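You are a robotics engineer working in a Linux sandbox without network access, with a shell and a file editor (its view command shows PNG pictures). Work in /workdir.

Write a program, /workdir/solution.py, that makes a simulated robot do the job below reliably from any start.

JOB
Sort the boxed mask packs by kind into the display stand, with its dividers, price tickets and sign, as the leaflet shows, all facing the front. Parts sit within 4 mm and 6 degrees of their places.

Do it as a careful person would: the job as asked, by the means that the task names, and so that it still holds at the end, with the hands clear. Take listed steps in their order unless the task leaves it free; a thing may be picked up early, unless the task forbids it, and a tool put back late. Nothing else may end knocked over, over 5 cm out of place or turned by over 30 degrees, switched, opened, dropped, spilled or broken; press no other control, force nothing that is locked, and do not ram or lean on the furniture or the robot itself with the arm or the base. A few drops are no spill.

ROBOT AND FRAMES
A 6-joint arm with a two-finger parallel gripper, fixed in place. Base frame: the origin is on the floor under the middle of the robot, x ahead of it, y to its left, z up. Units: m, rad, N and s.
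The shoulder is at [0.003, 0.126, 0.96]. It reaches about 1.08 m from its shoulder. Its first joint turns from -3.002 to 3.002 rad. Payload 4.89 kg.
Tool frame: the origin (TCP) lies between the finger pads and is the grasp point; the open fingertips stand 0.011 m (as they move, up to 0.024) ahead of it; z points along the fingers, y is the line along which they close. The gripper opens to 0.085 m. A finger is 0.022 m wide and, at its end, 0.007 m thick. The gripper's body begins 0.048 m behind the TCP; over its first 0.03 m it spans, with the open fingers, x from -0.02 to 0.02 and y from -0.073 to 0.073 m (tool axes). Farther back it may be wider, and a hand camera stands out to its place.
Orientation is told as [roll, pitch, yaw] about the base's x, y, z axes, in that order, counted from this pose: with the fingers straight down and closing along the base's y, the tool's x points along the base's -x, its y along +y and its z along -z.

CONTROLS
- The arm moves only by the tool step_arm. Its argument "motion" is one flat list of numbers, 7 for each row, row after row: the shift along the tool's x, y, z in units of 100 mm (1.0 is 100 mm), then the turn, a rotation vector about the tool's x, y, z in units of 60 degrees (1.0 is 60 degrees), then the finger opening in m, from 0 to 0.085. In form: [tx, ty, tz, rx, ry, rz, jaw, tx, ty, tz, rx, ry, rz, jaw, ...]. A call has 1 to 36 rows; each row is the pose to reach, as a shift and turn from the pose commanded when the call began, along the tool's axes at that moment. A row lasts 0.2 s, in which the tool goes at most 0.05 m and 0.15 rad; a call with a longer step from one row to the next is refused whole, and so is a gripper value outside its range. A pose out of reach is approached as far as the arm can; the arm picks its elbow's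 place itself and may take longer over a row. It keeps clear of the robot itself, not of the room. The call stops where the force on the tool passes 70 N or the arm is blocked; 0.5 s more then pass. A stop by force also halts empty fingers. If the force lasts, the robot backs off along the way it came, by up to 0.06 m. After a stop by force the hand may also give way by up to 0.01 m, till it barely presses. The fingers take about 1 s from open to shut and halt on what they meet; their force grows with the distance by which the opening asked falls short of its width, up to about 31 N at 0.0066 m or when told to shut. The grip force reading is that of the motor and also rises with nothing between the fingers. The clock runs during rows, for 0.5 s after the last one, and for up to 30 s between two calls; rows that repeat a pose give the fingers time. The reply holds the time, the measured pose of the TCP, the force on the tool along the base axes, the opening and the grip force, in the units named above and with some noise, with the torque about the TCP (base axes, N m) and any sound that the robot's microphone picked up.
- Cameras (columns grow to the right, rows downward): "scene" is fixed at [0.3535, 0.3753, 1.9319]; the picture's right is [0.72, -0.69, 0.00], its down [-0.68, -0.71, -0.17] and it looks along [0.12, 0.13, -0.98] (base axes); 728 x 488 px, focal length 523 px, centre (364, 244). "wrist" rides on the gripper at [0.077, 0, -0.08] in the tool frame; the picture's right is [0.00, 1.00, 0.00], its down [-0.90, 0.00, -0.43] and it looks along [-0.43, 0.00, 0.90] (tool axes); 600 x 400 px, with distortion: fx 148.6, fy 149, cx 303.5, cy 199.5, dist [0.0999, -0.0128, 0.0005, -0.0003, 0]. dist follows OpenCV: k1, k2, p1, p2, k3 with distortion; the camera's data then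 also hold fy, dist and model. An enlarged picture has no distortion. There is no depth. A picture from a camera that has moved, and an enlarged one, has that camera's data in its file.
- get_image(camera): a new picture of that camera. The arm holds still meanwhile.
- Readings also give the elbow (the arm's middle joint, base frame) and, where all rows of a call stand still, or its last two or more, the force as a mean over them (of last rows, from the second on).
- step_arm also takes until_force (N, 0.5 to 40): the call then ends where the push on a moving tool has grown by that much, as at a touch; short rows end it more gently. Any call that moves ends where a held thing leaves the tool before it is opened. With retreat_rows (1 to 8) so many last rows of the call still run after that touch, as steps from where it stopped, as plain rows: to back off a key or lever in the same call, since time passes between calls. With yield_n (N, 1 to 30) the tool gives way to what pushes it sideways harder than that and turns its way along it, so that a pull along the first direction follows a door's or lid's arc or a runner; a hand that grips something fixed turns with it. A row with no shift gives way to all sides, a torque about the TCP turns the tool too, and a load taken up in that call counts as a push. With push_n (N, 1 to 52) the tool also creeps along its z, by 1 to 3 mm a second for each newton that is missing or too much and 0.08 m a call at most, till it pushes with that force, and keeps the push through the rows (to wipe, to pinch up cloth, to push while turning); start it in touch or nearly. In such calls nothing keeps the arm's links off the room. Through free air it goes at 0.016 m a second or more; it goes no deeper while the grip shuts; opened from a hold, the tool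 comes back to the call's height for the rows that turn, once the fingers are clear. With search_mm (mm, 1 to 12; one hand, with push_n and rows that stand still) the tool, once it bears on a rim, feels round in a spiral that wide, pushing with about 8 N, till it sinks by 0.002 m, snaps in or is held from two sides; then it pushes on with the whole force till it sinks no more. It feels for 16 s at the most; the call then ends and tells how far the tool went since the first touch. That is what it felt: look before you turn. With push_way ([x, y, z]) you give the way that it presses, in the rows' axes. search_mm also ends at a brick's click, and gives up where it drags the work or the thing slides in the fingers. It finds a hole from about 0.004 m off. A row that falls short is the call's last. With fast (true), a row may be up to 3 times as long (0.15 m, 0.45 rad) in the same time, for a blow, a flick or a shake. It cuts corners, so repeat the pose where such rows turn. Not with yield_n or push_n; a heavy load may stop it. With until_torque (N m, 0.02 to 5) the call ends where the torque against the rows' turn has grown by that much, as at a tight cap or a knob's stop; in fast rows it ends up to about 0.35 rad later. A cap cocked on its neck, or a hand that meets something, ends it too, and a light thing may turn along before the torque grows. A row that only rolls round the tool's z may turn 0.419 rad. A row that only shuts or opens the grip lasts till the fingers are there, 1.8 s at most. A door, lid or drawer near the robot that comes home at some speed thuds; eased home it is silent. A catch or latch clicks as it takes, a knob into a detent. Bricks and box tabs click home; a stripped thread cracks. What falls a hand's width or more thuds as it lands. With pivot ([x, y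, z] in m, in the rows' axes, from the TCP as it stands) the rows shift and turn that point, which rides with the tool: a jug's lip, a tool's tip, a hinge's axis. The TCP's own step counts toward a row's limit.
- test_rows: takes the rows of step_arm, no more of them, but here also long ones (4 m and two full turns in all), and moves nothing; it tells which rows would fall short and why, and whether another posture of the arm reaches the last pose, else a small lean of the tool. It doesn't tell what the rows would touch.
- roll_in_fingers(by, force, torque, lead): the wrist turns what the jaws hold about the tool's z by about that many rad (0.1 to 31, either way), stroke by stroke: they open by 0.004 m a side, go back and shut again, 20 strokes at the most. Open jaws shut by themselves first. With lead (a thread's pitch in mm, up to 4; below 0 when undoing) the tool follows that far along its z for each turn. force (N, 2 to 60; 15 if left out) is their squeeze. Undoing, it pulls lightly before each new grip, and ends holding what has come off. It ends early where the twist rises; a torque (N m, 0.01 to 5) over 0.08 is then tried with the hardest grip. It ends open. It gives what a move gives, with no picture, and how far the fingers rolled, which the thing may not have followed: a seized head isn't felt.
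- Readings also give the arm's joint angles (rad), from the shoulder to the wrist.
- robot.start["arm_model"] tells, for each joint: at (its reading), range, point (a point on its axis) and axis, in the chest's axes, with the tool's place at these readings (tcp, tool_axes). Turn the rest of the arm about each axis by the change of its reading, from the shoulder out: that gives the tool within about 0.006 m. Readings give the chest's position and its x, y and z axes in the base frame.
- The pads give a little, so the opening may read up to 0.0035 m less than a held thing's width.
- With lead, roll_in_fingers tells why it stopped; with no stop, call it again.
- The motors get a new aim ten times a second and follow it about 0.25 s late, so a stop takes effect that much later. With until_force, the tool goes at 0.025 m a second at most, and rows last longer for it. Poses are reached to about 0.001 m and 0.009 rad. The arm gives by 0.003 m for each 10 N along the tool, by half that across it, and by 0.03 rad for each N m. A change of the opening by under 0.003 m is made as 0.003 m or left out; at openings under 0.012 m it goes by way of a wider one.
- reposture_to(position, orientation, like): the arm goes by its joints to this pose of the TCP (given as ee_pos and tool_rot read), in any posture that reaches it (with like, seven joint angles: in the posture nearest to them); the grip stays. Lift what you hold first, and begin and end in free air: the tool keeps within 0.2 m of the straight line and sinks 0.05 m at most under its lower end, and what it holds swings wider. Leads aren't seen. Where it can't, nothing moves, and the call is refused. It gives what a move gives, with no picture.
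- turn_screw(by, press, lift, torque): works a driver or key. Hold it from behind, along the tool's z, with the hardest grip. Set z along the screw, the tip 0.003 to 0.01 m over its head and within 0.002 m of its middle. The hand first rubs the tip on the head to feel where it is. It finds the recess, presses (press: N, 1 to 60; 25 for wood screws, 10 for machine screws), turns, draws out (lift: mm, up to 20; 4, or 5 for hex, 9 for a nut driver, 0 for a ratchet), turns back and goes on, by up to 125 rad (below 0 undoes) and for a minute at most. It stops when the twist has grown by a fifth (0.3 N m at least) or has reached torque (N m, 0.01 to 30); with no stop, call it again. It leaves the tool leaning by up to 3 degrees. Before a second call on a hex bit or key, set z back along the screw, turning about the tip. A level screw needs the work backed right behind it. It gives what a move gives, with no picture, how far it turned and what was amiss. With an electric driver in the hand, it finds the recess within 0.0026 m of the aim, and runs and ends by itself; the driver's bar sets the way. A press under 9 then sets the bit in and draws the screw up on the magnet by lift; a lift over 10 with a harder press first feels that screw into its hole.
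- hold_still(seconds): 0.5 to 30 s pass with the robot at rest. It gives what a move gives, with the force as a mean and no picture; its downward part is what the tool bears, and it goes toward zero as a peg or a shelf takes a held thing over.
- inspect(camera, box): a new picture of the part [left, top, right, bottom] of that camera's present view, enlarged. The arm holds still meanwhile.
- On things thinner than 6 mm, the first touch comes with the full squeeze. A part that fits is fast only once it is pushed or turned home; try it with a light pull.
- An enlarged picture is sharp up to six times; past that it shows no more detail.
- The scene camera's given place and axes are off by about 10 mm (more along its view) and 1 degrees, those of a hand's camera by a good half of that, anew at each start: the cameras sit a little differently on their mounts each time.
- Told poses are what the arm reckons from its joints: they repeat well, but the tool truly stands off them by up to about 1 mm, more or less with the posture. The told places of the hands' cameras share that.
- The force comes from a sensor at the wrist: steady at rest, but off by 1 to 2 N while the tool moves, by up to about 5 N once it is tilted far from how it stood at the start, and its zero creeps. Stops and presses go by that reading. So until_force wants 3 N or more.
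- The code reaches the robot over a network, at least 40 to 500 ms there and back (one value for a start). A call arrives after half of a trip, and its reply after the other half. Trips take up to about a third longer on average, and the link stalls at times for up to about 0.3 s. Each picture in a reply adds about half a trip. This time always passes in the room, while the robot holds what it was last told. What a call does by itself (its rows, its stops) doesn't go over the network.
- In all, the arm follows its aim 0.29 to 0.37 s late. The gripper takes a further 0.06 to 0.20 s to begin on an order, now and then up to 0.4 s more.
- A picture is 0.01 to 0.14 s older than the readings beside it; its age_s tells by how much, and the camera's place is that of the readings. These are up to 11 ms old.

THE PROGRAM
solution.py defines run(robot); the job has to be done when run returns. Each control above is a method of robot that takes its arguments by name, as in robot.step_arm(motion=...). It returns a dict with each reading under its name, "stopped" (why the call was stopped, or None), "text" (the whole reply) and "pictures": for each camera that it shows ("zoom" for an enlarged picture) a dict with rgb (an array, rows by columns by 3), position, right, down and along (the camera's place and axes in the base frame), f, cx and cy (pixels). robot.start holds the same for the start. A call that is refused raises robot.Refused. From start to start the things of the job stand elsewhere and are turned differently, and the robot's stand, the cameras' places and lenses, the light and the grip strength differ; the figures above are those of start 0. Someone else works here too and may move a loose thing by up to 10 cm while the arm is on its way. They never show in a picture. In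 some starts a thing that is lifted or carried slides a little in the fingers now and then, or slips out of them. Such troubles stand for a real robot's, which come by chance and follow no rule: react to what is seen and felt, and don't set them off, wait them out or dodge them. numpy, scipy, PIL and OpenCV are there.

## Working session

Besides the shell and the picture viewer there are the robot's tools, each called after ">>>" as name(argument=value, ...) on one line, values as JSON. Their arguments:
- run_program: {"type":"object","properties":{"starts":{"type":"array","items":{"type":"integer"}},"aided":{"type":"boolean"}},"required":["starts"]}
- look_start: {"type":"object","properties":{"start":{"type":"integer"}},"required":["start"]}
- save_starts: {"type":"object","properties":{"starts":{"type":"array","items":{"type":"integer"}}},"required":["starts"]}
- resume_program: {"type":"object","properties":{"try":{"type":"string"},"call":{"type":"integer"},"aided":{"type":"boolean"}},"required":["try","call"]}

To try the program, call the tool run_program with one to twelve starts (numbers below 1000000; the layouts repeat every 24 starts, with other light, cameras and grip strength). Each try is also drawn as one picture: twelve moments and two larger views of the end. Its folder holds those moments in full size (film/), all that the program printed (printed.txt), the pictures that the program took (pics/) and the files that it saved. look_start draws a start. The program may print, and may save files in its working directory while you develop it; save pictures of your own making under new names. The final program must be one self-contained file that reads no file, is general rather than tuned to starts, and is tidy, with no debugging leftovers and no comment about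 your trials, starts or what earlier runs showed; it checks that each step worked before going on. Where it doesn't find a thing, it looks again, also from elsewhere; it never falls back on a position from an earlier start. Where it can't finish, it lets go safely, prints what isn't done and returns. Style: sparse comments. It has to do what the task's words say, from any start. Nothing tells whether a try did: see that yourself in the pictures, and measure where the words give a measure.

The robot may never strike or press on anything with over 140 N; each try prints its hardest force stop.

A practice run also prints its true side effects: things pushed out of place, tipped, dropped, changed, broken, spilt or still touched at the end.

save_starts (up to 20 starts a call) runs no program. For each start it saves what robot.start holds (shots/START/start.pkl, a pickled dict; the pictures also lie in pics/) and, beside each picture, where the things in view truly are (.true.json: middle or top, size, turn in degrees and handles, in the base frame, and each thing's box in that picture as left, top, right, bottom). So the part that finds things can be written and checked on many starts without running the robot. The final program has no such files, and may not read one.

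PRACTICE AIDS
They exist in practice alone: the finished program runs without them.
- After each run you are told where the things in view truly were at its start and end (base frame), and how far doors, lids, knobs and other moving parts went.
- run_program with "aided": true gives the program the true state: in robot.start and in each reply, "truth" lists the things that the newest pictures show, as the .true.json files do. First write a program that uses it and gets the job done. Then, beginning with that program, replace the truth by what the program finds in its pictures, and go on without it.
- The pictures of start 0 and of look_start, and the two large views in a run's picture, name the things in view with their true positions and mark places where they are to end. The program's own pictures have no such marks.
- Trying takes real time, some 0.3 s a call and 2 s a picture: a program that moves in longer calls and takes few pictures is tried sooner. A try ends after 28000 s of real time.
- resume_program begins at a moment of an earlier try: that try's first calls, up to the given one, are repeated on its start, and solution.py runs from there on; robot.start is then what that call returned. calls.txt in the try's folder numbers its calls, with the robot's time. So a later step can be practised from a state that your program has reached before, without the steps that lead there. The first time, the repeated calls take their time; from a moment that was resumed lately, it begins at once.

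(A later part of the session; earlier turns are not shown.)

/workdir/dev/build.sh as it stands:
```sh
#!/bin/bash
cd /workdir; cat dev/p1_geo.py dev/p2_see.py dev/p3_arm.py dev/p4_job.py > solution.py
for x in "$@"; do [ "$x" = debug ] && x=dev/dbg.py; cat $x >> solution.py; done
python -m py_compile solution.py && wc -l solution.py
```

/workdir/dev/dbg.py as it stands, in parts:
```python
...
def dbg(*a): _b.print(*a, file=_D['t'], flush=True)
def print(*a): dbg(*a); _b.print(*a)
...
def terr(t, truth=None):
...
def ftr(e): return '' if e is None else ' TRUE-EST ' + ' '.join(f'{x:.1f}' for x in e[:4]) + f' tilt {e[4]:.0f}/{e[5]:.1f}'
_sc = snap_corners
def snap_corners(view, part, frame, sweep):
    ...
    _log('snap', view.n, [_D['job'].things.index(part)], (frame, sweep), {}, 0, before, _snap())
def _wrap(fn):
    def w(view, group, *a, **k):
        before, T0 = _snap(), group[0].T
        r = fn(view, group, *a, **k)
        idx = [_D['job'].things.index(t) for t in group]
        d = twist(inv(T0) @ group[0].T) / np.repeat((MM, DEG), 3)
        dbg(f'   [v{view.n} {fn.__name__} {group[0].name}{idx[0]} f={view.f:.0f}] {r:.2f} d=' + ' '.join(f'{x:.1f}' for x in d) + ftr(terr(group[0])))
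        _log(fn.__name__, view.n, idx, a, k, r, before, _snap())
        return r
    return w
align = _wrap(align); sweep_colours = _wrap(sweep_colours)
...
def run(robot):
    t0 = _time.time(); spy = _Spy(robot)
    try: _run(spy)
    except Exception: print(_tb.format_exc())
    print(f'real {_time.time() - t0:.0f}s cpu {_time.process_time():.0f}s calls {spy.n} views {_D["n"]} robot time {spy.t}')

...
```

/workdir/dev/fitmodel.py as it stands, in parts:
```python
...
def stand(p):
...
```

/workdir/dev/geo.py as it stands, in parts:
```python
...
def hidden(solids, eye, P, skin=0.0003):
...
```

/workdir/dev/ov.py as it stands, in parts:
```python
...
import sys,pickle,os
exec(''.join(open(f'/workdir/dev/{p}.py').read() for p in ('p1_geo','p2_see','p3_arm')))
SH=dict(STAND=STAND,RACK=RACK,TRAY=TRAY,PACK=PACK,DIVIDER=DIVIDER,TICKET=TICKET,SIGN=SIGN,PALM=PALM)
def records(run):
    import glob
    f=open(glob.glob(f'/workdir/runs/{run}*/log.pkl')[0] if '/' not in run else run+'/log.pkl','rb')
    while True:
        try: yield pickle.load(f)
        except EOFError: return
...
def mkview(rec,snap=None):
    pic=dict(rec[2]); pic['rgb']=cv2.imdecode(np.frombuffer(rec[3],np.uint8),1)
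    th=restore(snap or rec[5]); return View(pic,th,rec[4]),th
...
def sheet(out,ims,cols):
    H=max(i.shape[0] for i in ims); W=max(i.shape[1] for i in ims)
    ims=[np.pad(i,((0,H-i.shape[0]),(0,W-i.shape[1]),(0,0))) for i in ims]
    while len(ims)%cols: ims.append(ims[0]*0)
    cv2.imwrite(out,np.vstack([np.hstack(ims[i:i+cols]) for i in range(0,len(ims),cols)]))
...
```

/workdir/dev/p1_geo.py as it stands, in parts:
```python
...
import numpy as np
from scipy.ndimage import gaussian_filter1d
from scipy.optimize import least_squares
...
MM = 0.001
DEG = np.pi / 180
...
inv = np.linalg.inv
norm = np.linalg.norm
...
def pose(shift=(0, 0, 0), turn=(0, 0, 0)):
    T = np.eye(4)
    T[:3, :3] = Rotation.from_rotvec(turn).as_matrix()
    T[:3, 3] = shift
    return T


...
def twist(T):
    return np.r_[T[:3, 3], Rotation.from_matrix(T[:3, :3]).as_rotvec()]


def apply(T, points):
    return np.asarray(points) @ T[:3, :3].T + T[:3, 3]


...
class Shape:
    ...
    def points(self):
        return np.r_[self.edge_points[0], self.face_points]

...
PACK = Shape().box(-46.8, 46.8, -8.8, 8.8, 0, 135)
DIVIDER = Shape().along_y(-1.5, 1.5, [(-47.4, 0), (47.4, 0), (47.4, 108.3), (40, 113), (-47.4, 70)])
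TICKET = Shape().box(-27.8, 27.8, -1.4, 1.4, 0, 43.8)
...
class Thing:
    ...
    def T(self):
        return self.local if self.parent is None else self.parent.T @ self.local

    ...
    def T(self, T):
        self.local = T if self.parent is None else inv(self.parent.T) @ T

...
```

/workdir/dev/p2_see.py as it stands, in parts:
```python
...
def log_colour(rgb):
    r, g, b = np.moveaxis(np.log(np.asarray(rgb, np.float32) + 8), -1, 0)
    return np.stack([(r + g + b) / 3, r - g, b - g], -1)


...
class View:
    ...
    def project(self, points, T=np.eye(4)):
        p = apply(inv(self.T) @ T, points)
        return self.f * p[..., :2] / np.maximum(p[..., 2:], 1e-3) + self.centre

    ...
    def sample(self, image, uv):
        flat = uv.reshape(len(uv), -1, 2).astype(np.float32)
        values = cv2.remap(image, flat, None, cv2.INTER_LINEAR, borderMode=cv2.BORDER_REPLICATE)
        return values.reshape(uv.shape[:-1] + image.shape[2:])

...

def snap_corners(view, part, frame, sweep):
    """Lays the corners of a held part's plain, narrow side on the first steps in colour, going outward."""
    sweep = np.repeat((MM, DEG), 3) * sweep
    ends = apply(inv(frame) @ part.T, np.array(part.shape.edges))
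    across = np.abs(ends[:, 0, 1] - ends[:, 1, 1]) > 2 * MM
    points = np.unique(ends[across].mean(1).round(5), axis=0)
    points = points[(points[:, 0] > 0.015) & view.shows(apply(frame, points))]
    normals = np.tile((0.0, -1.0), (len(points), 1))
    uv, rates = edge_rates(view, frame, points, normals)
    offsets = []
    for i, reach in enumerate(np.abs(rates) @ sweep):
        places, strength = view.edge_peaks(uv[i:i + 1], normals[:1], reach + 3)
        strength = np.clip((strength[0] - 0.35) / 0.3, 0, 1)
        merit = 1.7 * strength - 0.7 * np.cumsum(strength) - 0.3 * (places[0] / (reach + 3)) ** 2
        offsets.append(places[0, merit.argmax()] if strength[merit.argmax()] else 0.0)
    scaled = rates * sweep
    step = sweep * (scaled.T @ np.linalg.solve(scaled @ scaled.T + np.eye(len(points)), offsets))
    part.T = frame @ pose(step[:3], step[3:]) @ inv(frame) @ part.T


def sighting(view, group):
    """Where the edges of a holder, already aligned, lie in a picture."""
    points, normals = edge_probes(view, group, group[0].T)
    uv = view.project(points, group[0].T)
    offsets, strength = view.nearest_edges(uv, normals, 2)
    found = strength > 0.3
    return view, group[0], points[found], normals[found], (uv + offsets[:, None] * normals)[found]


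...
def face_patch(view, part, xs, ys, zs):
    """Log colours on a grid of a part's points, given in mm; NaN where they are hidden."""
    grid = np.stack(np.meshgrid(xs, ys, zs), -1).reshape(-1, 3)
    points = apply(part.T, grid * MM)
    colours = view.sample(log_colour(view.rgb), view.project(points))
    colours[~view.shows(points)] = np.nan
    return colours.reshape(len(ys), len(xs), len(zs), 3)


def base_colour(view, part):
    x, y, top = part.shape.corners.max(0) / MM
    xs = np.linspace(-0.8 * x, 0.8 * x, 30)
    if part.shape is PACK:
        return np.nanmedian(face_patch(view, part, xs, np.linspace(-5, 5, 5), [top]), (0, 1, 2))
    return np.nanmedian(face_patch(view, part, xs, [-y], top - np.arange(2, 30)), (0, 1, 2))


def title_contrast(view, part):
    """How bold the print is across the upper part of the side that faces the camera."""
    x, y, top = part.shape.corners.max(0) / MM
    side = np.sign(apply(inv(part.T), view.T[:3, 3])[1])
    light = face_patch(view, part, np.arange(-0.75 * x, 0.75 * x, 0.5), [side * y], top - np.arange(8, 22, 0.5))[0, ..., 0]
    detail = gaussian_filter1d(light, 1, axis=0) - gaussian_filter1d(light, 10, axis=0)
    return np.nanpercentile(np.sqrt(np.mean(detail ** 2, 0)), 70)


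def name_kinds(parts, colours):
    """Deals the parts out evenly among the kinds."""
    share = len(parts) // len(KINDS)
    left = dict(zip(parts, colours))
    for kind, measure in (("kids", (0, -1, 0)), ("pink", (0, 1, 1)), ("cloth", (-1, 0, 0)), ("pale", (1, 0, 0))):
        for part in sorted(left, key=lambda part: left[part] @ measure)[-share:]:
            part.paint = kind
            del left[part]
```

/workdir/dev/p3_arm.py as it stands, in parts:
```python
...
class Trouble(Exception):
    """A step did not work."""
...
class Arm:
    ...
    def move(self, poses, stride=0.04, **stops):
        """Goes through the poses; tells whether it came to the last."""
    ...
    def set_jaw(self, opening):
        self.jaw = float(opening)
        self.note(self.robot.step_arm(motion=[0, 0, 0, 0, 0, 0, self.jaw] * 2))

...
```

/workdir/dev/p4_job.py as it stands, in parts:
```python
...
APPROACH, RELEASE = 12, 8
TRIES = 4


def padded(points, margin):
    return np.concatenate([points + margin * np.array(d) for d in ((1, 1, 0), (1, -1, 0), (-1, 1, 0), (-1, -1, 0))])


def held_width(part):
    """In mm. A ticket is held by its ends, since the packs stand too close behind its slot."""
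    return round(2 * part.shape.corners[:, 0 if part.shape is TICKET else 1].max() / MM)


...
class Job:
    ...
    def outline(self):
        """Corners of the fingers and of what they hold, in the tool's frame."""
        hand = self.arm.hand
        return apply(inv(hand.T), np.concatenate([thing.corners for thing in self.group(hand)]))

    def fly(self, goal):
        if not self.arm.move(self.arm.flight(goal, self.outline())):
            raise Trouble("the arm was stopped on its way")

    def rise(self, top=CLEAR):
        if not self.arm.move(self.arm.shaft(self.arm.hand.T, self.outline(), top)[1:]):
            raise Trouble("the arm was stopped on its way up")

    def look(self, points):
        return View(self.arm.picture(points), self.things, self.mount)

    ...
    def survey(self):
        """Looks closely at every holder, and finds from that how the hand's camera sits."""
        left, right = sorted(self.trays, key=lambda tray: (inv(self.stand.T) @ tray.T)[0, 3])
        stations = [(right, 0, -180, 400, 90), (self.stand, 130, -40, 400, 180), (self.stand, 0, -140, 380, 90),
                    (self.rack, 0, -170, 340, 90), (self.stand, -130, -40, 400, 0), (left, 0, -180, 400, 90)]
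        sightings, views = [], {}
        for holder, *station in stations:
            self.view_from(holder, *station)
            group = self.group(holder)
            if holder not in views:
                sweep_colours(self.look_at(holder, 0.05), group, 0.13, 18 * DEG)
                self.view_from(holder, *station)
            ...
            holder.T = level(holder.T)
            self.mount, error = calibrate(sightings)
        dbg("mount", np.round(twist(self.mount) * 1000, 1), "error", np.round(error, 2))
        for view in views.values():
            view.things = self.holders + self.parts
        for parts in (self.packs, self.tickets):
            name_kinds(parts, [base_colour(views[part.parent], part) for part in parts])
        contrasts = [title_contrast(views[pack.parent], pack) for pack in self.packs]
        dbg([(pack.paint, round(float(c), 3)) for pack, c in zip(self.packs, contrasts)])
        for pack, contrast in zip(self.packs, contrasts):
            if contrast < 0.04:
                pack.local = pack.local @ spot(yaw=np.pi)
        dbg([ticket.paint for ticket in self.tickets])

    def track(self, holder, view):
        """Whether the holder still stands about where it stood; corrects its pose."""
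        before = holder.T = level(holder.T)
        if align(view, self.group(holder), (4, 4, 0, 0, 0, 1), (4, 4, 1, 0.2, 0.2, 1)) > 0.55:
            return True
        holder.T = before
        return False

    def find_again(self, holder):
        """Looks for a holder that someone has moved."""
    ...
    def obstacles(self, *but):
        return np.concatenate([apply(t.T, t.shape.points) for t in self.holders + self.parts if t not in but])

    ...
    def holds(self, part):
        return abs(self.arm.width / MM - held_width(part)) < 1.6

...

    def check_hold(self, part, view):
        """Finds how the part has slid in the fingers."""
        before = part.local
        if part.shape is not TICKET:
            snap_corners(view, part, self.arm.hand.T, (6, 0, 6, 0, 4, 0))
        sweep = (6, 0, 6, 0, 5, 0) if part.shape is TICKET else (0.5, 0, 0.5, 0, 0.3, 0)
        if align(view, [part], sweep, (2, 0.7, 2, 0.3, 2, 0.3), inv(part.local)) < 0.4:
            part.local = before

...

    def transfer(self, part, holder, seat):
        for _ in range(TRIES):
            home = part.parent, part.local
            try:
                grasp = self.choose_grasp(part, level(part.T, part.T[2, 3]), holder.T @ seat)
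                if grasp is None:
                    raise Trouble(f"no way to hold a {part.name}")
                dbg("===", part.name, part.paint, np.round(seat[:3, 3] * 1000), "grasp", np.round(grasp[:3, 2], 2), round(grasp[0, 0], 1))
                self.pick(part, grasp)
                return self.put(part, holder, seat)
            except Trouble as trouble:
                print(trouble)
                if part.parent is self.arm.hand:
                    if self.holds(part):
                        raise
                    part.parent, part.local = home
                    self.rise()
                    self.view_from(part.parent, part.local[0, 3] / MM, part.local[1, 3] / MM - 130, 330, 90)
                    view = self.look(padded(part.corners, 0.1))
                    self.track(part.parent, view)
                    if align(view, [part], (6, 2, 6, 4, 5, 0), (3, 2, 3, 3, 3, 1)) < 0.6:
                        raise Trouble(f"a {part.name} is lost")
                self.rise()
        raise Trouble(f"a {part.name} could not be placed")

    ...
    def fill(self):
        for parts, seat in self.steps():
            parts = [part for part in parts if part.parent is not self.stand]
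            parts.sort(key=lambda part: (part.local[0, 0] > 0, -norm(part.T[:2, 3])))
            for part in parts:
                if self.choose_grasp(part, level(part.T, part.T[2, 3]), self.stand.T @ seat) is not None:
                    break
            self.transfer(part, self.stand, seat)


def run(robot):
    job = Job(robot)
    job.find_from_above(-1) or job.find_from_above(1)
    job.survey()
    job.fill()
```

View /workdir/tmp/a.png

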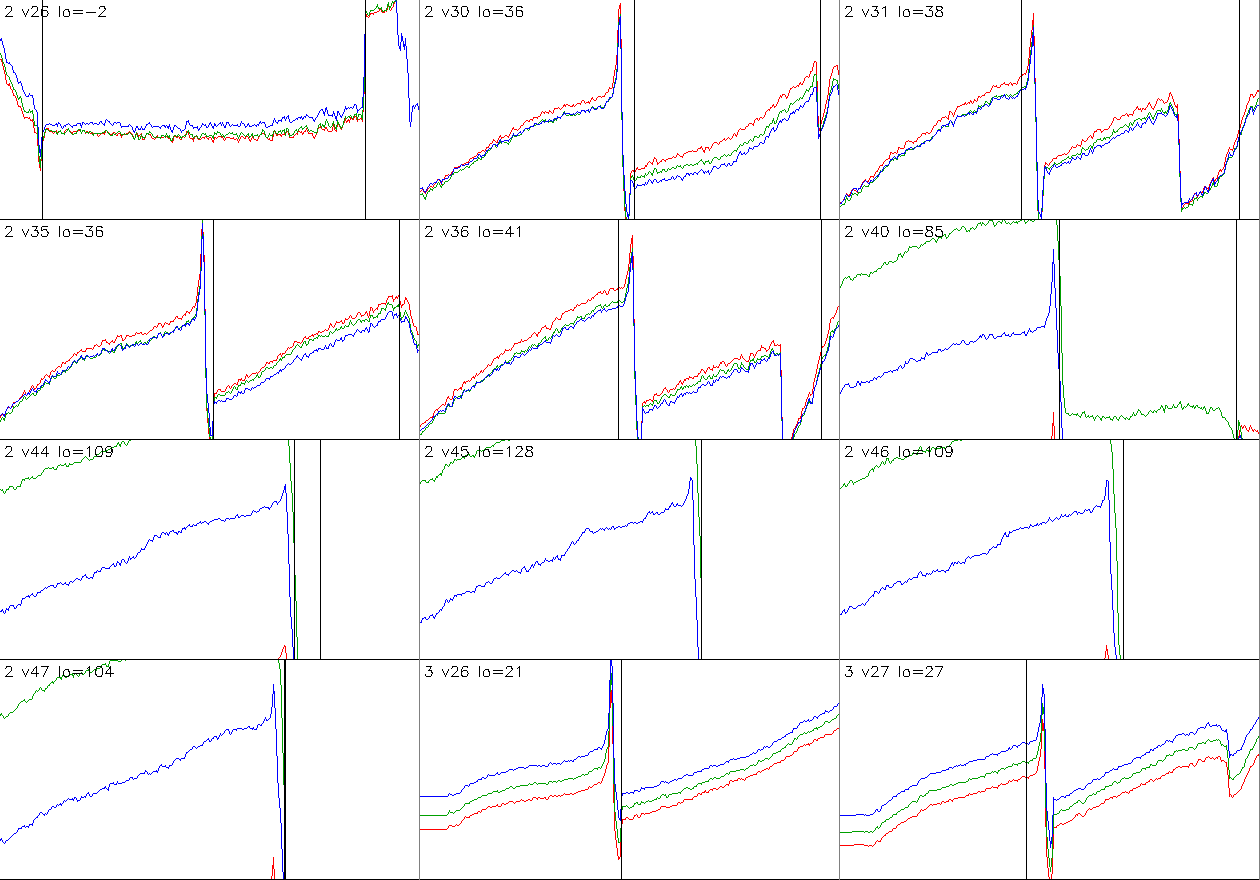

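View /workdir/tmp/b.png

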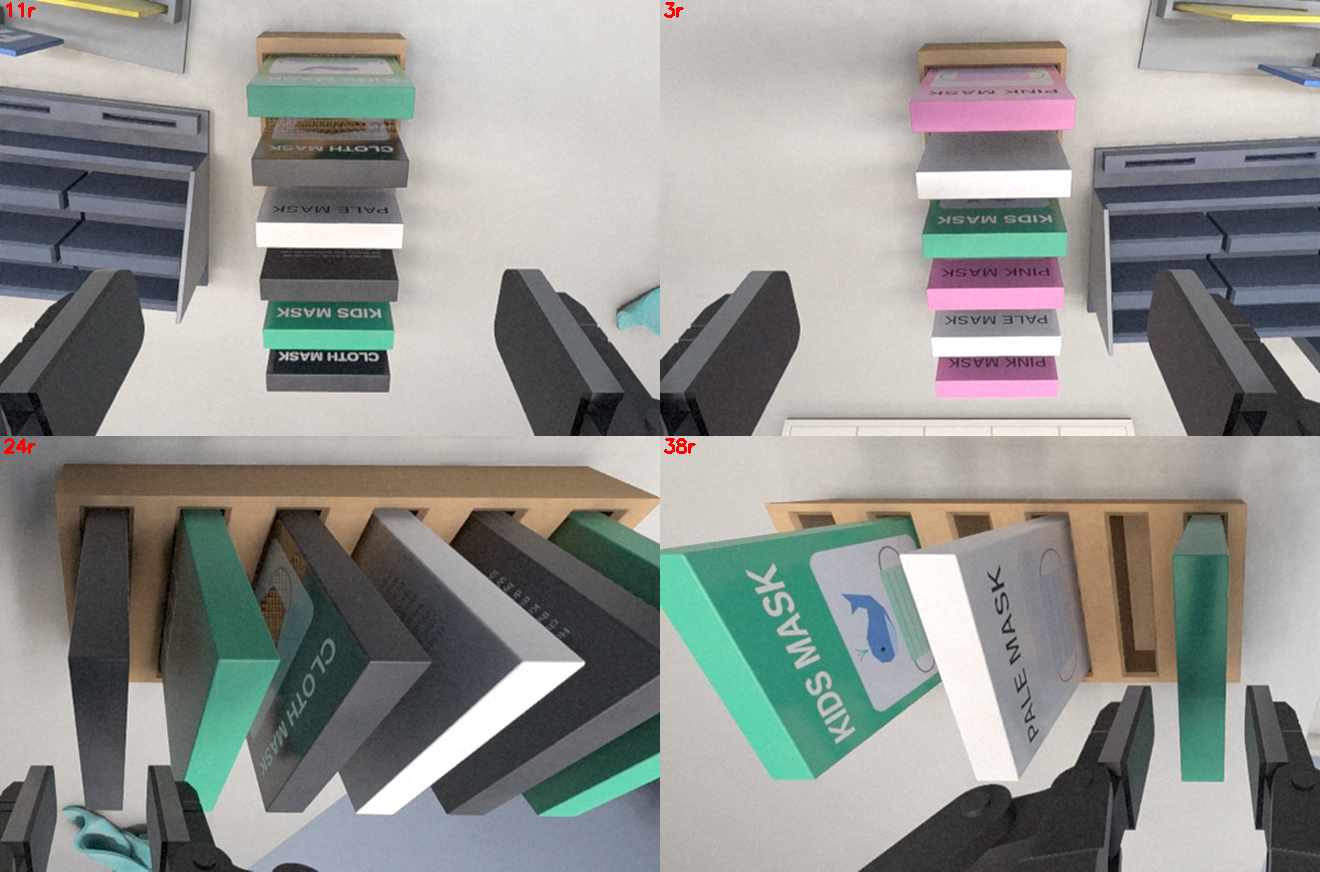

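```bash
cd /workdir; python - <<'E'
p='dev/p2_see.py'; s=open(p).read()
a=s.index('def snap_corners'); b=s.index('def sighting')
s=s[:a]+'''def near_corners(view, part):
    """The upper and lower corner of a held part's narrow side on the camera's side, where they show."""
    eye, corners = apply(inv(part.T), view.T[:3, 3]), part.shape.corners
    side = np.sign(eye[0] - inv(part.local)[0, 3])
    end = corners[side * corners[:, 0] > corners[:, 0].max() - MM] * (1, 0, 1)
    top, foot = end[end[:, 2].argmax()], end[end[:, 2].argmin()]
    return np.array([top, foot] if side * (eye[0] - top[0]) > 0.014 else [top])


def sight_angles(view, part, points, local=None):
    """Angles from the tool's axis, in the plane between the fingers, of the lines of sight to a held part's points."""
    ray = apply(part.local if local is None else local, points) - apply(inv(part.parent.T), view.T[:3, 3])
    return np.arctan2(ray[:, 0], ray[:, 2])


def corner_steps(view, part, corners):
    """Sight angles of the first steps in colour along the plain narrow side, going outward from the fingers."""
    outward = np.sign(corners[0, 0]) * np.array([1, 0, 0])
    path = np.array([corners[0] - 0.015 * outward, *corners, corners[-1] + 0.04 * outward])
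    path = np.concatenate([np.linspace(a, b, 50) for a, b in zip(path, path[1:])])
    known = sight_angles(view, part, path)
    angles = np.arange(known[0], known[-1], 1 / view.f)
    middle = np.stack([np.interp(angles, known, column) for column in path.T], 1)
    across = np.linspace(-0.6, 0.6, 31)[:, None] * (0, part.shape.corners[:, 1].max(), 0)
    strip = view.sample(view.rgb.astype(np.float32), view.project(middle[:, None] + across, part.T)).mean(1)
    slope = gaussian_filter1d(strip, 1.5, axis=0, order=1)
    slope = norm(slope - median_filter(slope, (21, 1)), axis=1)
    peaks = (slope == maximum_filter1d(slope, 11)) & (slope > max(5 * np.median(slope), 1.2))
    top = angles[peaks & (slope > 3)][:1]
    found = np.r_[top, angles[peaks & (angles > top.min(initial=9) + 0.03)], 9, 9]
    return found[:len(corners)]


def fit_corners(view, part, corners, angles):
    """Slides and turns a held part between the fingers until its corners lie at these sight angles."""
    seen, local = angles < 9, part.local

    def moved(q):
        return pose((q[0], 0, q[1]), (0, q[2], 0)) @ local

    def errors(q):
        return np.r_[(sight_angles(view, part, corners, moved(q)) - angles)[seen] / 0.003, q / (2 * MM, 8 * MM, 5 * DEG)]

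    part.local = moved(least_squares(errors, np.zeros(3), x_scale=0.01).x)


'''+s[b:]
a=s.index('def title_contrast'); b=s.index('def name_kinds')
s=s[:a]+'''def title_contrast(view, part):
    """How bold the print is across the upper part of the side that faces the camera, in grey levels."""
    x, y, top = part.shape.corners.max(0) / MM
    side = np.sign(apply(inv(part.T), view.T[:3, 3])[1])
    face = face_patch(view, part, np.arange(-0.75 * x, 0.75 * x, 0.5), [side * y], top - np.arange(9, 17, 0.5))
    band = face[0].mean(1)
    detail = gaussian_filter1d(band, 2, axis=0) - gaussian_filter1d(band, 12, axis=0)
    return np.nan_to_num(np.sqrt(np.mean(detail ** 2, 0)).max())


'''+s[b:]
s=s.replace('''    """Log colours on a grid of a part's points, given in mm; NaN where they are hidden."""''','''    """Colours on a grid of a part's points, given in mm; NaN where they are hidden."""''')
s=s.replace("colours = view.sample(log_colour(view.rgb), view.project(points))","colours = view.sample(view.rgb.astype(np.float32), view.project(points))")
s=s.replace('''    if part.shape is PACK:
        return np.nanmedian(face_patch(view, part, xs, np.linspace(-5, 5, 5), [top]), (0, 1, 2))
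    return np.nanmedian(face_patch(view, part, xs, [-y], top - np.arange(2, 30)), (0, 1, 2))
''','''    ys, zs = (np.linspace(-5, 5, 5), [top]) if part.shape is PACK else ([-y], top - np.arange(2, 30))
    return log_colour(np.nanmedian(face_patch(view, part, xs, ys, zs), (0, 1, 2)))
''')
open(p,'w').write(s)
p='dev/p1_geo.py'; s=open(p).read()
s=s.replace("from scipy.ndimage import gaussian_filter1d","from scipy.ndimage import gaussian_filter1d, maximum_filter1d, median_filter"); open(p,'w').write(s)
E
cat > dev/t_hold.py <<'E'
import sys; a=sys.argv[1:]; sys.argv=['x']; sys.path.insert(0,'/workdir/dev')
from ov import *
src=open('/workdir/dev/dbg.py').read(); _D={}; exec(src[src.index('_TN ='):src.index('def _wrap')].split('_sc =')[0])
for run in a:
    truth=None
    for r in records(run):
        if r[0]=='call': truth=r[4].get('truth')
        if r[0]=='view':
            v,th=mkview(r); held=[t for t in th if t.parent is th[0]]
            if not held or held[0].name=='ticket': continue
            p=held[0]; c=near_corners(v,p); ex=sight_angles(v,p,c); got=corner_steps(v,p,c); e0=terr(p,truth)
            fit_corners(v,p,c,got); print(run[-2:],r[1],p.name,p.paint,f'f={v.f:.0f}',np.round((got-ex)*1000),ftr(e0)[9:],'->',ftr(terr(p,truth))[9:])
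E
python dev/t_hold.py 014_start1 014_start2 014_start3 | cut -c1-140
cat > dev/t_face.py <<'E'
import sys; a=sys.argv[1:]; sys.argv=['x']; sys.path.insert(0,'/workdir/dev')
from ov import *
for run in a:
    V={}; out=[]
    for r in records(run):
        if r[0]=='view': V[r[1]]=r
        if r[0]=='align' and r[1]<12 and r[-1][r[2][0]][0]=='tray': out=[o for o in out if o[1]!=r[1]]+[r]
    for r in out:
        v,th=mkview(V[r[1]],r[-1]); v.things=th[1:]; print(run,r[1],[round(float(title_contrast(v,th[i])),1) for i in r[2][1:]])
E
python dev/t_face.py 014_start1 014_start2 014_start3 014_start4
```

```text
t1 13 divider divider f=375 [-3. -6.]  -0.3 -1.2 -0.4 -0.0 tilt 0/0.3 ->  -0.7 -1.2 -1.2 -0.0 tilt 0/0.7
t1 14 divider divider f=743 [-4. -5.]  0.0 -1.2 -0.7 0.5 tilt 1/0.4 ->  -0.3 -1.2 -1.5 0.5 tilt 1/0.2
t1 17 divider divider f=372 [5. 0.]  -0.4 -0.7 -0.8 -0.3 tilt 0/0.3 ->  -0.4 -0.7 -0.1 -0.3 tilt 0/0.1
t1 18 divider divider f=742 [ 5. -2.]  -0.3 -0.6 -1.2 -0.3 tilt 1/0.5 ->  -0.4 -0.6 -0.6 -0.3 tilt 1/0.1
t1 19 divider divider f=742 [-124.  -82.]  -0.8 -1.1 -28.9 -0.3 tilt 1/0.5 ->  -8.1 -1.1 -48.9 -0.3 tilt 1/3.5
t1 20 divider divider f=734 [96. 36.]  -0.5 -1.1 -29.4 -0.3 tilt 0/0.2 ->  2.3 -1.1 -11.8 -0.3 tilt 0/1.2
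t1 21 divider divider f=734 [-115.  -82.]  -0.2 -1.1 -29.0 -0.3 tilt 1/0.4 ->  -7.8 -1.1 -47.9 -0.3 tilt 1/4.2
t2 13 divider divider f=376 [ 3. -1.]  1.4 -0.0 -0.5 0.4 tilt 0/0.0 ->  1.3 -0.0 0.0 0.4 tilt 0/0.3
t2 14 divider divider f=725 [ 4. -2.]  1.0 0.1 -0.9 0.4 tilt 0/0.0 ->  0.9 0.1 -0.3 0.4 tilt 0/0.5
t2 17 divider divider f=376 [ 4. -2.]  0.6 -0.0 -0.7 0.4 tilt 0/0.3 ->  0.5 -0.0 -0.1 0.4 tilt 0/0.3
t2 18 divider divider f=734 [ 5. -2.]  1.0 -0.1 -0.7 0.4 tilt 0/0.3 ->  0.8 -0.1 0.0 0.4 tilt 0/0.3
t2 21 divider divider f=374 [-2. -4.]  0.5 -0.6 -1.1 -0.3 tilt 1/0.5 ->  0.2 -0.6 -1.7 -0.3 tilt 1/0.3
t2 22 divider divider f=734 [-1. -3.]  1.0 -0.2 -0.5 0.2 tilt 0/0.2 ->  0.8 -0.2 -0.8 0.2 tilt 0/0.4
t2 25 pack cloth f=382 [712. 167.]  -0.6 1.2 0.2 -0.5 tilt 0/0.3 ->  -44.5 1.2 -32.0 -0.5 tilt 0/11.3
t2 26 pack cloth f=318 [-11.  -1.]  -0.6 1.8 -0.4 -0.6 tilt 0/0.3 ->  -1.0 1.8 -1.6 -0.6 tilt 0/0.3
t2 29 pack cloth f=382 [-13.  -3.]  1.0 1.0 0.2 179.7 tilt 1/0.4 ->  0.6 1.0 -1.7 179.7 tilt 1/0.4
t2 30 pack cloth f=664 [-13.  -3.]  0.8 1.0 0.4 179.7 tilt 0/0.4 ->  0.4 1.0 -1.5 179.7 tilt 0/0.4
t2 31 pack cloth f=589 [ 17. -68.]  7.3 1.4 3.2 179.4 tilt 7/0.3 ->  0.2 1.4 1.5 179.4 tilt 7/6.1
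t2 34 pack cloth f=361 [-8. -1.]  0.7 0.6 0.2 -0.5 tilt 1/0.7 ->  0.6 0.6 -0.9 -0.5 tilt 1/0.7
t2 35 pack cloth f=664 [-9. 11.]  0.0 1.1 0.5 -0.5 tilt 1/0.6 ->  1.2 1.1 -0.1 -0.5 tilt 1/1.7
t2 36 pack cloth f=617 [ 18. -45.]  4.5 0.9 0.1 -0.5 tilt 5/0.1 ->  -0.2 0.9 -0.1 -0.5 tilt 5/4.3
t2 39 pack kids f=403 [-3.  1.]  0.0 0.3 0.3 179.3 tilt 0/0.3 ->  0.1 0.3 -0.0 179.3 tilt 0/0.3
t2 40 pack kids f=672 [-4.  1.]  0.2 1.2 0.6 179.3 tilt 0/0.2 ->  0.3 1.2 0.1 179.3 tilt 0/0.4
t2 43 pack kids f=409 [-4.]  0.0 0.6 0.2 0.4 tilt 0/0.3 ->  -0.1 0.6 -0.4 0.4 tilt 0/0.5
t2 44 pack kids f=860 [-5.]  0.1 1.5 0.4 0.4 tilt 0/0.3 ->  -0.0 1.5 -0.3 0.4 tilt 0/0.5
t2 45 pack kids f=830 [-6.]  -3.3 0.6 0.2 -0.4 tilt 3/0.1 ->  -3.5 0.6 -0.7 -0.4 tilt 3/0.3
t2 46 pack kids f=842 [-11.]  -6.0 0.8 0.4 -0.6 tilt 5/0.3 ->  -6.3 0.8 -1.3 -0.6 tilt 5/0.2
t2 47 pack kids f=842 [-7.]  -8.0 0.8 0.0 -0.2 tilt 7/0.2 ->  -8.2 0.8 -1.0 -0.2 tilt 7/0.4
t3 13 divider divider f=374 [ -94. -204.]  -0.1 -0.4 -1.5 -0.0 tilt 0/0.1 ->  -18.0 -0.4 -20.4 -0.0 tilt 0/21.2
t3 14 divider divider f=734 [-2. -5.]  0.2 -0.2 -0.8 -0.1 tilt 0/0.1 ->  -0.1 -0.2 -1.4 -0.1 tilt 0/0.7
t3 17 divider divider f=371 [ 1. -6.]  -0.6 -0.0 -1.2 0.0 tilt 0/0.5 ->  -0.9 -0.0 -1.4 0.0 tilt 0/1.1
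t3 18 divider divider f=734 [   2. -137.]  -0.5 -0.4 -1.3 0.1 tilt 0/0.2 ->  -9.7 -0.4 -4.9 0.1 tilt 0/18.7
t3 21 divider divider f=376 [ -94. -205.]  -0.1 -0.7 -0.5 -0.4 tilt 1/0.4 ->  -17.7 -0.7 -19.6 -0.4 tilt 1/21.2
t3 22 divider divider f=734 [ -4. -26.]  0.1 -0.1 -0.6 -0.4 tilt 0/0.1 ->  -1.6 -0.1 -2.5 -0.4 tilt 0/3.2
t3 25 pack cloth f=403 [-9.  0.]  0.5 -0.7 -0.0 -0.1 tilt 0/0.1 ->  0.5 -0.7 -1.2 -0.1 tilt 0/0.2
t3 26 pack cloth f=680 [-10.  30.]  -0.0 -1.0 0.1 -0.1 tilt 0/0.5 ->  3.2 -1.0 0.8 -0.1 tilt 0/3.3
t3 27 pack cloth f=624 [ 22. -49.]  5.8 -0.7 -1.0 -0.1 tilt 5/0.5 ->  0.5 -0.7 -1.6 -0.0 tilt 5/4.4
t3 28 pack cloth f=585 [ 5. 38.]  14.2 -1.0 -0.8 -0.2 tilt 10/0.4 ->  18.0 -1.0 3.4 -0.2 tilt 10/3.6
t3 29 pack cloth f=528 [  11. -191.]  22.3 -1.2 1.7 -0.1 tilt 15/0.4 ->  0.9 -1.2 -12.0 -0.1 tilt 15/16.0
014_start1 3 [2.0, 0.9, 4.8, 3.3, 4.8, 4.3]
014_start1 11 [0.9, 4.8, 3.1, 0.3, 8.7, 8.3]
014_start2 3 [2.5, 1.1, 6.2, 3.4, 5.0, 4.4]
014_start2 11 [1.8, 5.3, 3.0, 0.7, 10.7, 10.2]
014_start3 3 [2.1, 0.8, 5.5, 3.1, 5.0, 4.2]
014_start3 11 [1.3, 4.4, 3.3, 0.4, 8.8, 8.5]
014_start4 3 [2.0, 1.2, 5.7, 2.7, 3.6, 3.5]
014_start4 11 [1.3, 3.2, 1.8, 0.6, 6.6, 6.5]
```

```bash
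cd /workdir; grep -A12 "=== pack kids \[-51.   3" runs/014_start2/dbg.txt | cut -c1-140; cat > tmp/f2.py <<'E'
import sys; sys.argv=['x']; sys.path.insert(0,'/workdir/dev')
from ov import *
rows=[]
for run in ('014_start1','014_start4'):
    V={}; out=[]
    for r in records(run):
        if r[0]=='view': V[r[1]]=r
        if r[0]=='align' and r[1]<12 and r[-1][r[2][0]][0]=='tray': out=[o for o in out if o[1]!=r[1]]+[r]
    for r in out:
        v,th=mkview(V[r[1]],r[-1]); v.things=th[1:]
        for i in r[2][1:]:
            p=th[i]; side=np.sign(apply(inv(p.T),v.T[:3,3])[1])
            f=face_patch(v,p,np.arange(-48,48,.5)*-side,[side*8.8],135-np.arange(0,40,.5))[0].transpose(1,0,2)
            f=np.nan_to_num(f).astype(np.uint8)[:,:,::-1].copy(); f[::20,:4]=(0,0,255); rows.append(np.pad(f,((0,4),(0,4),(0,0))))
sheet('/workdir/tmp/a.png',rows,6)
E
python tmp/f2.py
```

```text
=== pack kids [-51.   3.  30.] grasp [-0.15  0.   -0.99] -1.0
   [v42 align tray3 f=434] 0.95 d=1.4 0.1 0.1 -0.2 0.0 0.1
   [v42 align pack12 f=434] 0.98 d=0.3 -0.0 -0.0 -0.0 0.1 -0.2 TRUE-EST -0.3 0.7 -0.4 -0.5 tilt 0/0.2
grip 0.0175 [-0.1 -0.4  1.2]
   [v43 align stand1 f=409] 0.90 d=0.5 -0.0 0.1 -0.1 0.1 -0.0 TRUE-EST 1.3 1.2 -0.1 -0.5 tilt 0/0.1
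   [v44 snap] d=-0.7 -0.1 -2.2 before:  TRUE-EST 0.1 1.5 0.4 0.4 tilt 0/0.3
   [v44 align pack12 f=860] 0.85 d=0.1 0.2 0.4 0.0 -0.0 0.1 TRUE-EST -3.0 1.4 0.4 0.3 tilt 0/2.0
   [v44 align stand1 f=860] 0.84 d=-0.2 -0.1 0.3 -0.1 0.1 -0.1 TRUE-EST 1.6 1.3 -0.3 -0.4 tilt 0/0.1
   <call 135 t=310.8 F=[0.2, -0.9, 0.8] stopped in row 29: the force on the tool changed by as much as was asked; the commanded pose now lie
   HELD t=310.8 w=0.0175 z=0.102  TRUE-EST -3.4 0.5 0.4 -0.3 tilt 3/0.1
seated [ 0.8 -0.2 71.7  0.1  0.  -0.1] [ 0.2 -0.9  0.8]
   HELD t=312.5 w=0.0175 z=0.180  TRUE-EST -3.3 1.0 0.2 -0.3 tilt 3/0.1
   HELD t=313.6 w=0.0175 z=0.180  TRUE-EST -3.3 1.0 0.2 -0.3 tilt 3/0.1
```

View /workdir/tmp/a.png

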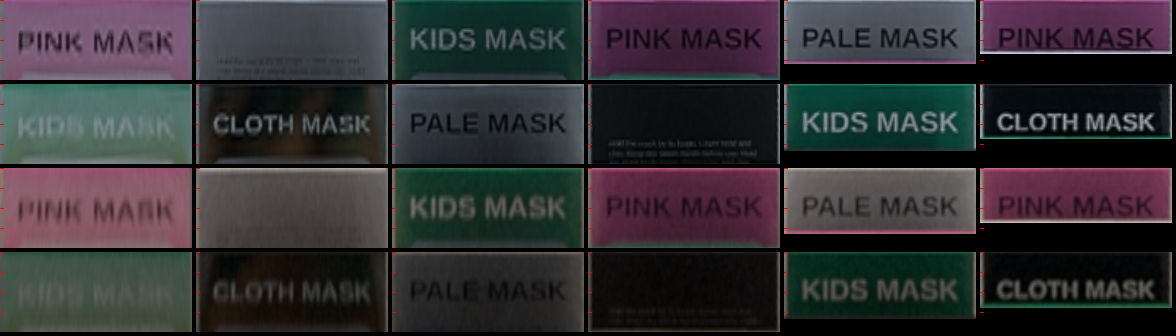

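```bash
cd /workdir; python - <<'E'
p='dev/p2_see.py'; s=open(p).read()
a=s.index('def title_contrast'); b=s.index('def name_kinds')
s=s[:a]+'''def title_contrast(view, pack):
    """How much busier the side that faces the camera is at the title's height than in the blank above it."""
    side = np.sign(apply(inv(pack.T), view.T[:3, 3])[1])
    busy = []
    for top in (130, 120):
        face = face_patch(view, pack, np.arange(-37, 37, 0.5), [side * 8.8], top - np.arange(0, 7.5, 0.5))[0]
        rows = face.reshape(len(face), 3, 5, 3).mean(2)
        detail = gaussian_filter1d(rows, 2, axis=0) - gaussian_filter1d(rows, 10, axis=0)
        busy.append(np.sqrt(np.mean(detail ** 2, (0, 2))))
    return np.nan_to_num(busy[1] / (busy[0].mean() + 0.2)).max()


'''+s[b:]
open(p,'w').write(s)
E
python dev/t_face.py 014_start1 014_start2 014_start3 014_start4 012 011
```

```text
014_start1 3 [21.0, 0.8, 21.0, 9.6, 15.2, 11.0]
014_start1 11 [6.0, 5.8, 8.5, 0.7, 22.1, 46.1]
014_start2 3 [7.8, 0.9, 10.8, 6.2, 8.7, 6.3]
014_start2 11 [2.7, 5.6, 5.1, 1.0, 17.0, 24.7]
014_start3 3 [13.5, 0.9, 18.9, 8.9, 12.3, 10.6]
014_start3 11 [5.4, 7.0, 9.2, 0.8, 23.3, 32.9]
014_start4 3 [8.9, 1.0, 12.0, 5.7, 9.6, 6.8]
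014_start4 11 [3.4, 5.9, 4.0, 1.0, 11.3, 18.1]
012 3 [21.1, 0.9, 22.2, 9.4, 17.4, 12.8]
012 11 [6.7, 5.8, 10.3, 0.7, 23.8, 46.8]
011 3 [15.9, 1.1, 18.7, 10.7, 15.5, 11.8]
011 4 [1.1, 0.0, 6.3, 4.3, 11.1, 8.8]
```

```bash
cd /workdir; python - <<'E'
p='dev/p4_job.py'; s=open(p).read()
a=s.index('    def check_hold'); b=s.index('    def transfer')
s=s[:a]+'''    def check_hold(self, part):
        """Finds how the part has slid in the fingers."""
        for shift in ((0, 0, 0), (0, -0.11, 0)):
            self.fly(pose(self.stand.T[:3, :3] @ shift) @ self.arm.shaft(self.arm.hand.T, self.outline())[-1])
            corners = part.corners[apply(inv(self.arm.hand.T), part.corners)[:, 0] > (-1 if part.shape is TICKET else 0)]
            self.look(padded(corners, 0.02))
        cheat(part)

    def mouth(self, part, goal):
        """How far above its seat a part first comes near something."""
        points = apply(inv(goal), self.obstacles(part))
        low = part.shape.corners[part.shape.corners[:, 2] < MM]
        return points[(np.abs(points[:, :2]) < low[:, :2].max(0) + 0.007).all(1), 2].max()

    def put(self, part, holder, seat):
        arm = self.arm
        for _ in range(TRIES):
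            self.fly(arm.shaft(holder.T @ seat @ inv(part.local), self.outline())[-1])
            if not self.track(holder, self.look(padded((holder.T @ seat)[None, :3, 3], 0.12))):
                self.find_again(holder)
                continue
            goal = holder.T @ seat
            shaft = arm.shaft(goal @ inv(part.local), self.outline(), goal[2, 3] + self.mouth(part, goal) + 0.03)
            if not arm.move(arm.shaft(shaft[-1], self.outline())[::-1]):
                raise Trouble("the arm was stopped on its way down")
            arm.move(shaft[::-1], stride=0.004, until_force=8 if part.shape is PACK else 14)
            if not self.holds(part):
                raise Trouble(f"a {part.name} slipped out")
            dbg("seated", np.round(twist(inv(goal) @ part.T) / np.repeat((MM, DEG), 3), 1), arm.force, ftr(terr(part)))
            if part.T[2, 3] - goal[2, 3] < DROP[part.name]:
                break
            self.rise()
            self.check_hold(part)
        else:
            raise Trouble(f"a {part.name} won't go in")
        arm.set_jaw((held_width(part) + RELEASE) * MM)
        part.parent, part.local = holder, seat
        self.fly(pose(holder.T[:3, :3] @ ((0.06, 0, 0) if part.shape is DIVIDER else (0, -0.06, 0)))
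                 @ arm.shaft(arm.hand.T, self.outline())[-1])
        view = self.look(padded(part.corners, 0.05))
        self.track(holder, view)
        align(view, [part], (4, 3, 4, 3, 0, 0), (3, 3, 3, 3, 2, 2))
        part.local = seat

'''+s[b:]
s=s.replace('TRIES = 4\n','''TRIES = 4
# Stopped less than this above its seat, a part is inside its socket and sinks home when let go.
DROP = {"divider": 0.033, "pack": 0.03, "ticket": 0.007, "sign": 0.02}
''')
s=s.replace("if contrast < 0.04:","if contrast < 1.7:").replace("round(float(c), 3)","round(float(c), 1)").replace("0, -180, 400, 90)","0, -200, 400, 90)")
s=s.replace('''            self.transfer(part, self.stand, seat)
''','''            try:
                self.transfer(part, self.stand, seat)
            except Trouble as trouble:
                print("GAVE UP:", trouble)
                if part.parent is self.arm.hand:
                    raise
                part.parent, part.local = self.stand, pose((0, 0, -0.5))
''')
open(p,'w').write(s)
p='dev/dbg.py'; s=open(p).read()
a=s.index('_sc = snap'); b=s.index('def _wrap')
s=s[:a]+'''def cheat(part):
    e = terr(part); dbg('   cheat', ftr(e))
    if e is None: return
    hand = part.parent.T; c = apply(inv(hand), apply(part.T, (part.shape.corners.min(0) + part.shape.corners.max(0)) / 2))
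    d = inv(hand)[:3, :3] @ part.T[:3, :3] @ e[:3] * MM
    th = (e[4] if e[4] - e[5] > 1.5 else 0) * DEG * np.sign(d[0])
    part.local = pose(c + d * (1, 0, 1), (0, th, 0)) @ pose(-c) @ part.local
    dbg('   after', ftr(terr(part)))
'''+s[b:]
s=s.replace("except Exception: print(_tb.format_exc())","except Exception: print(_tb.format_exc()[-300:])")
open(p,'w').write(s)
E
dev/build.sh debug
```

```text
1085 solution.py
```

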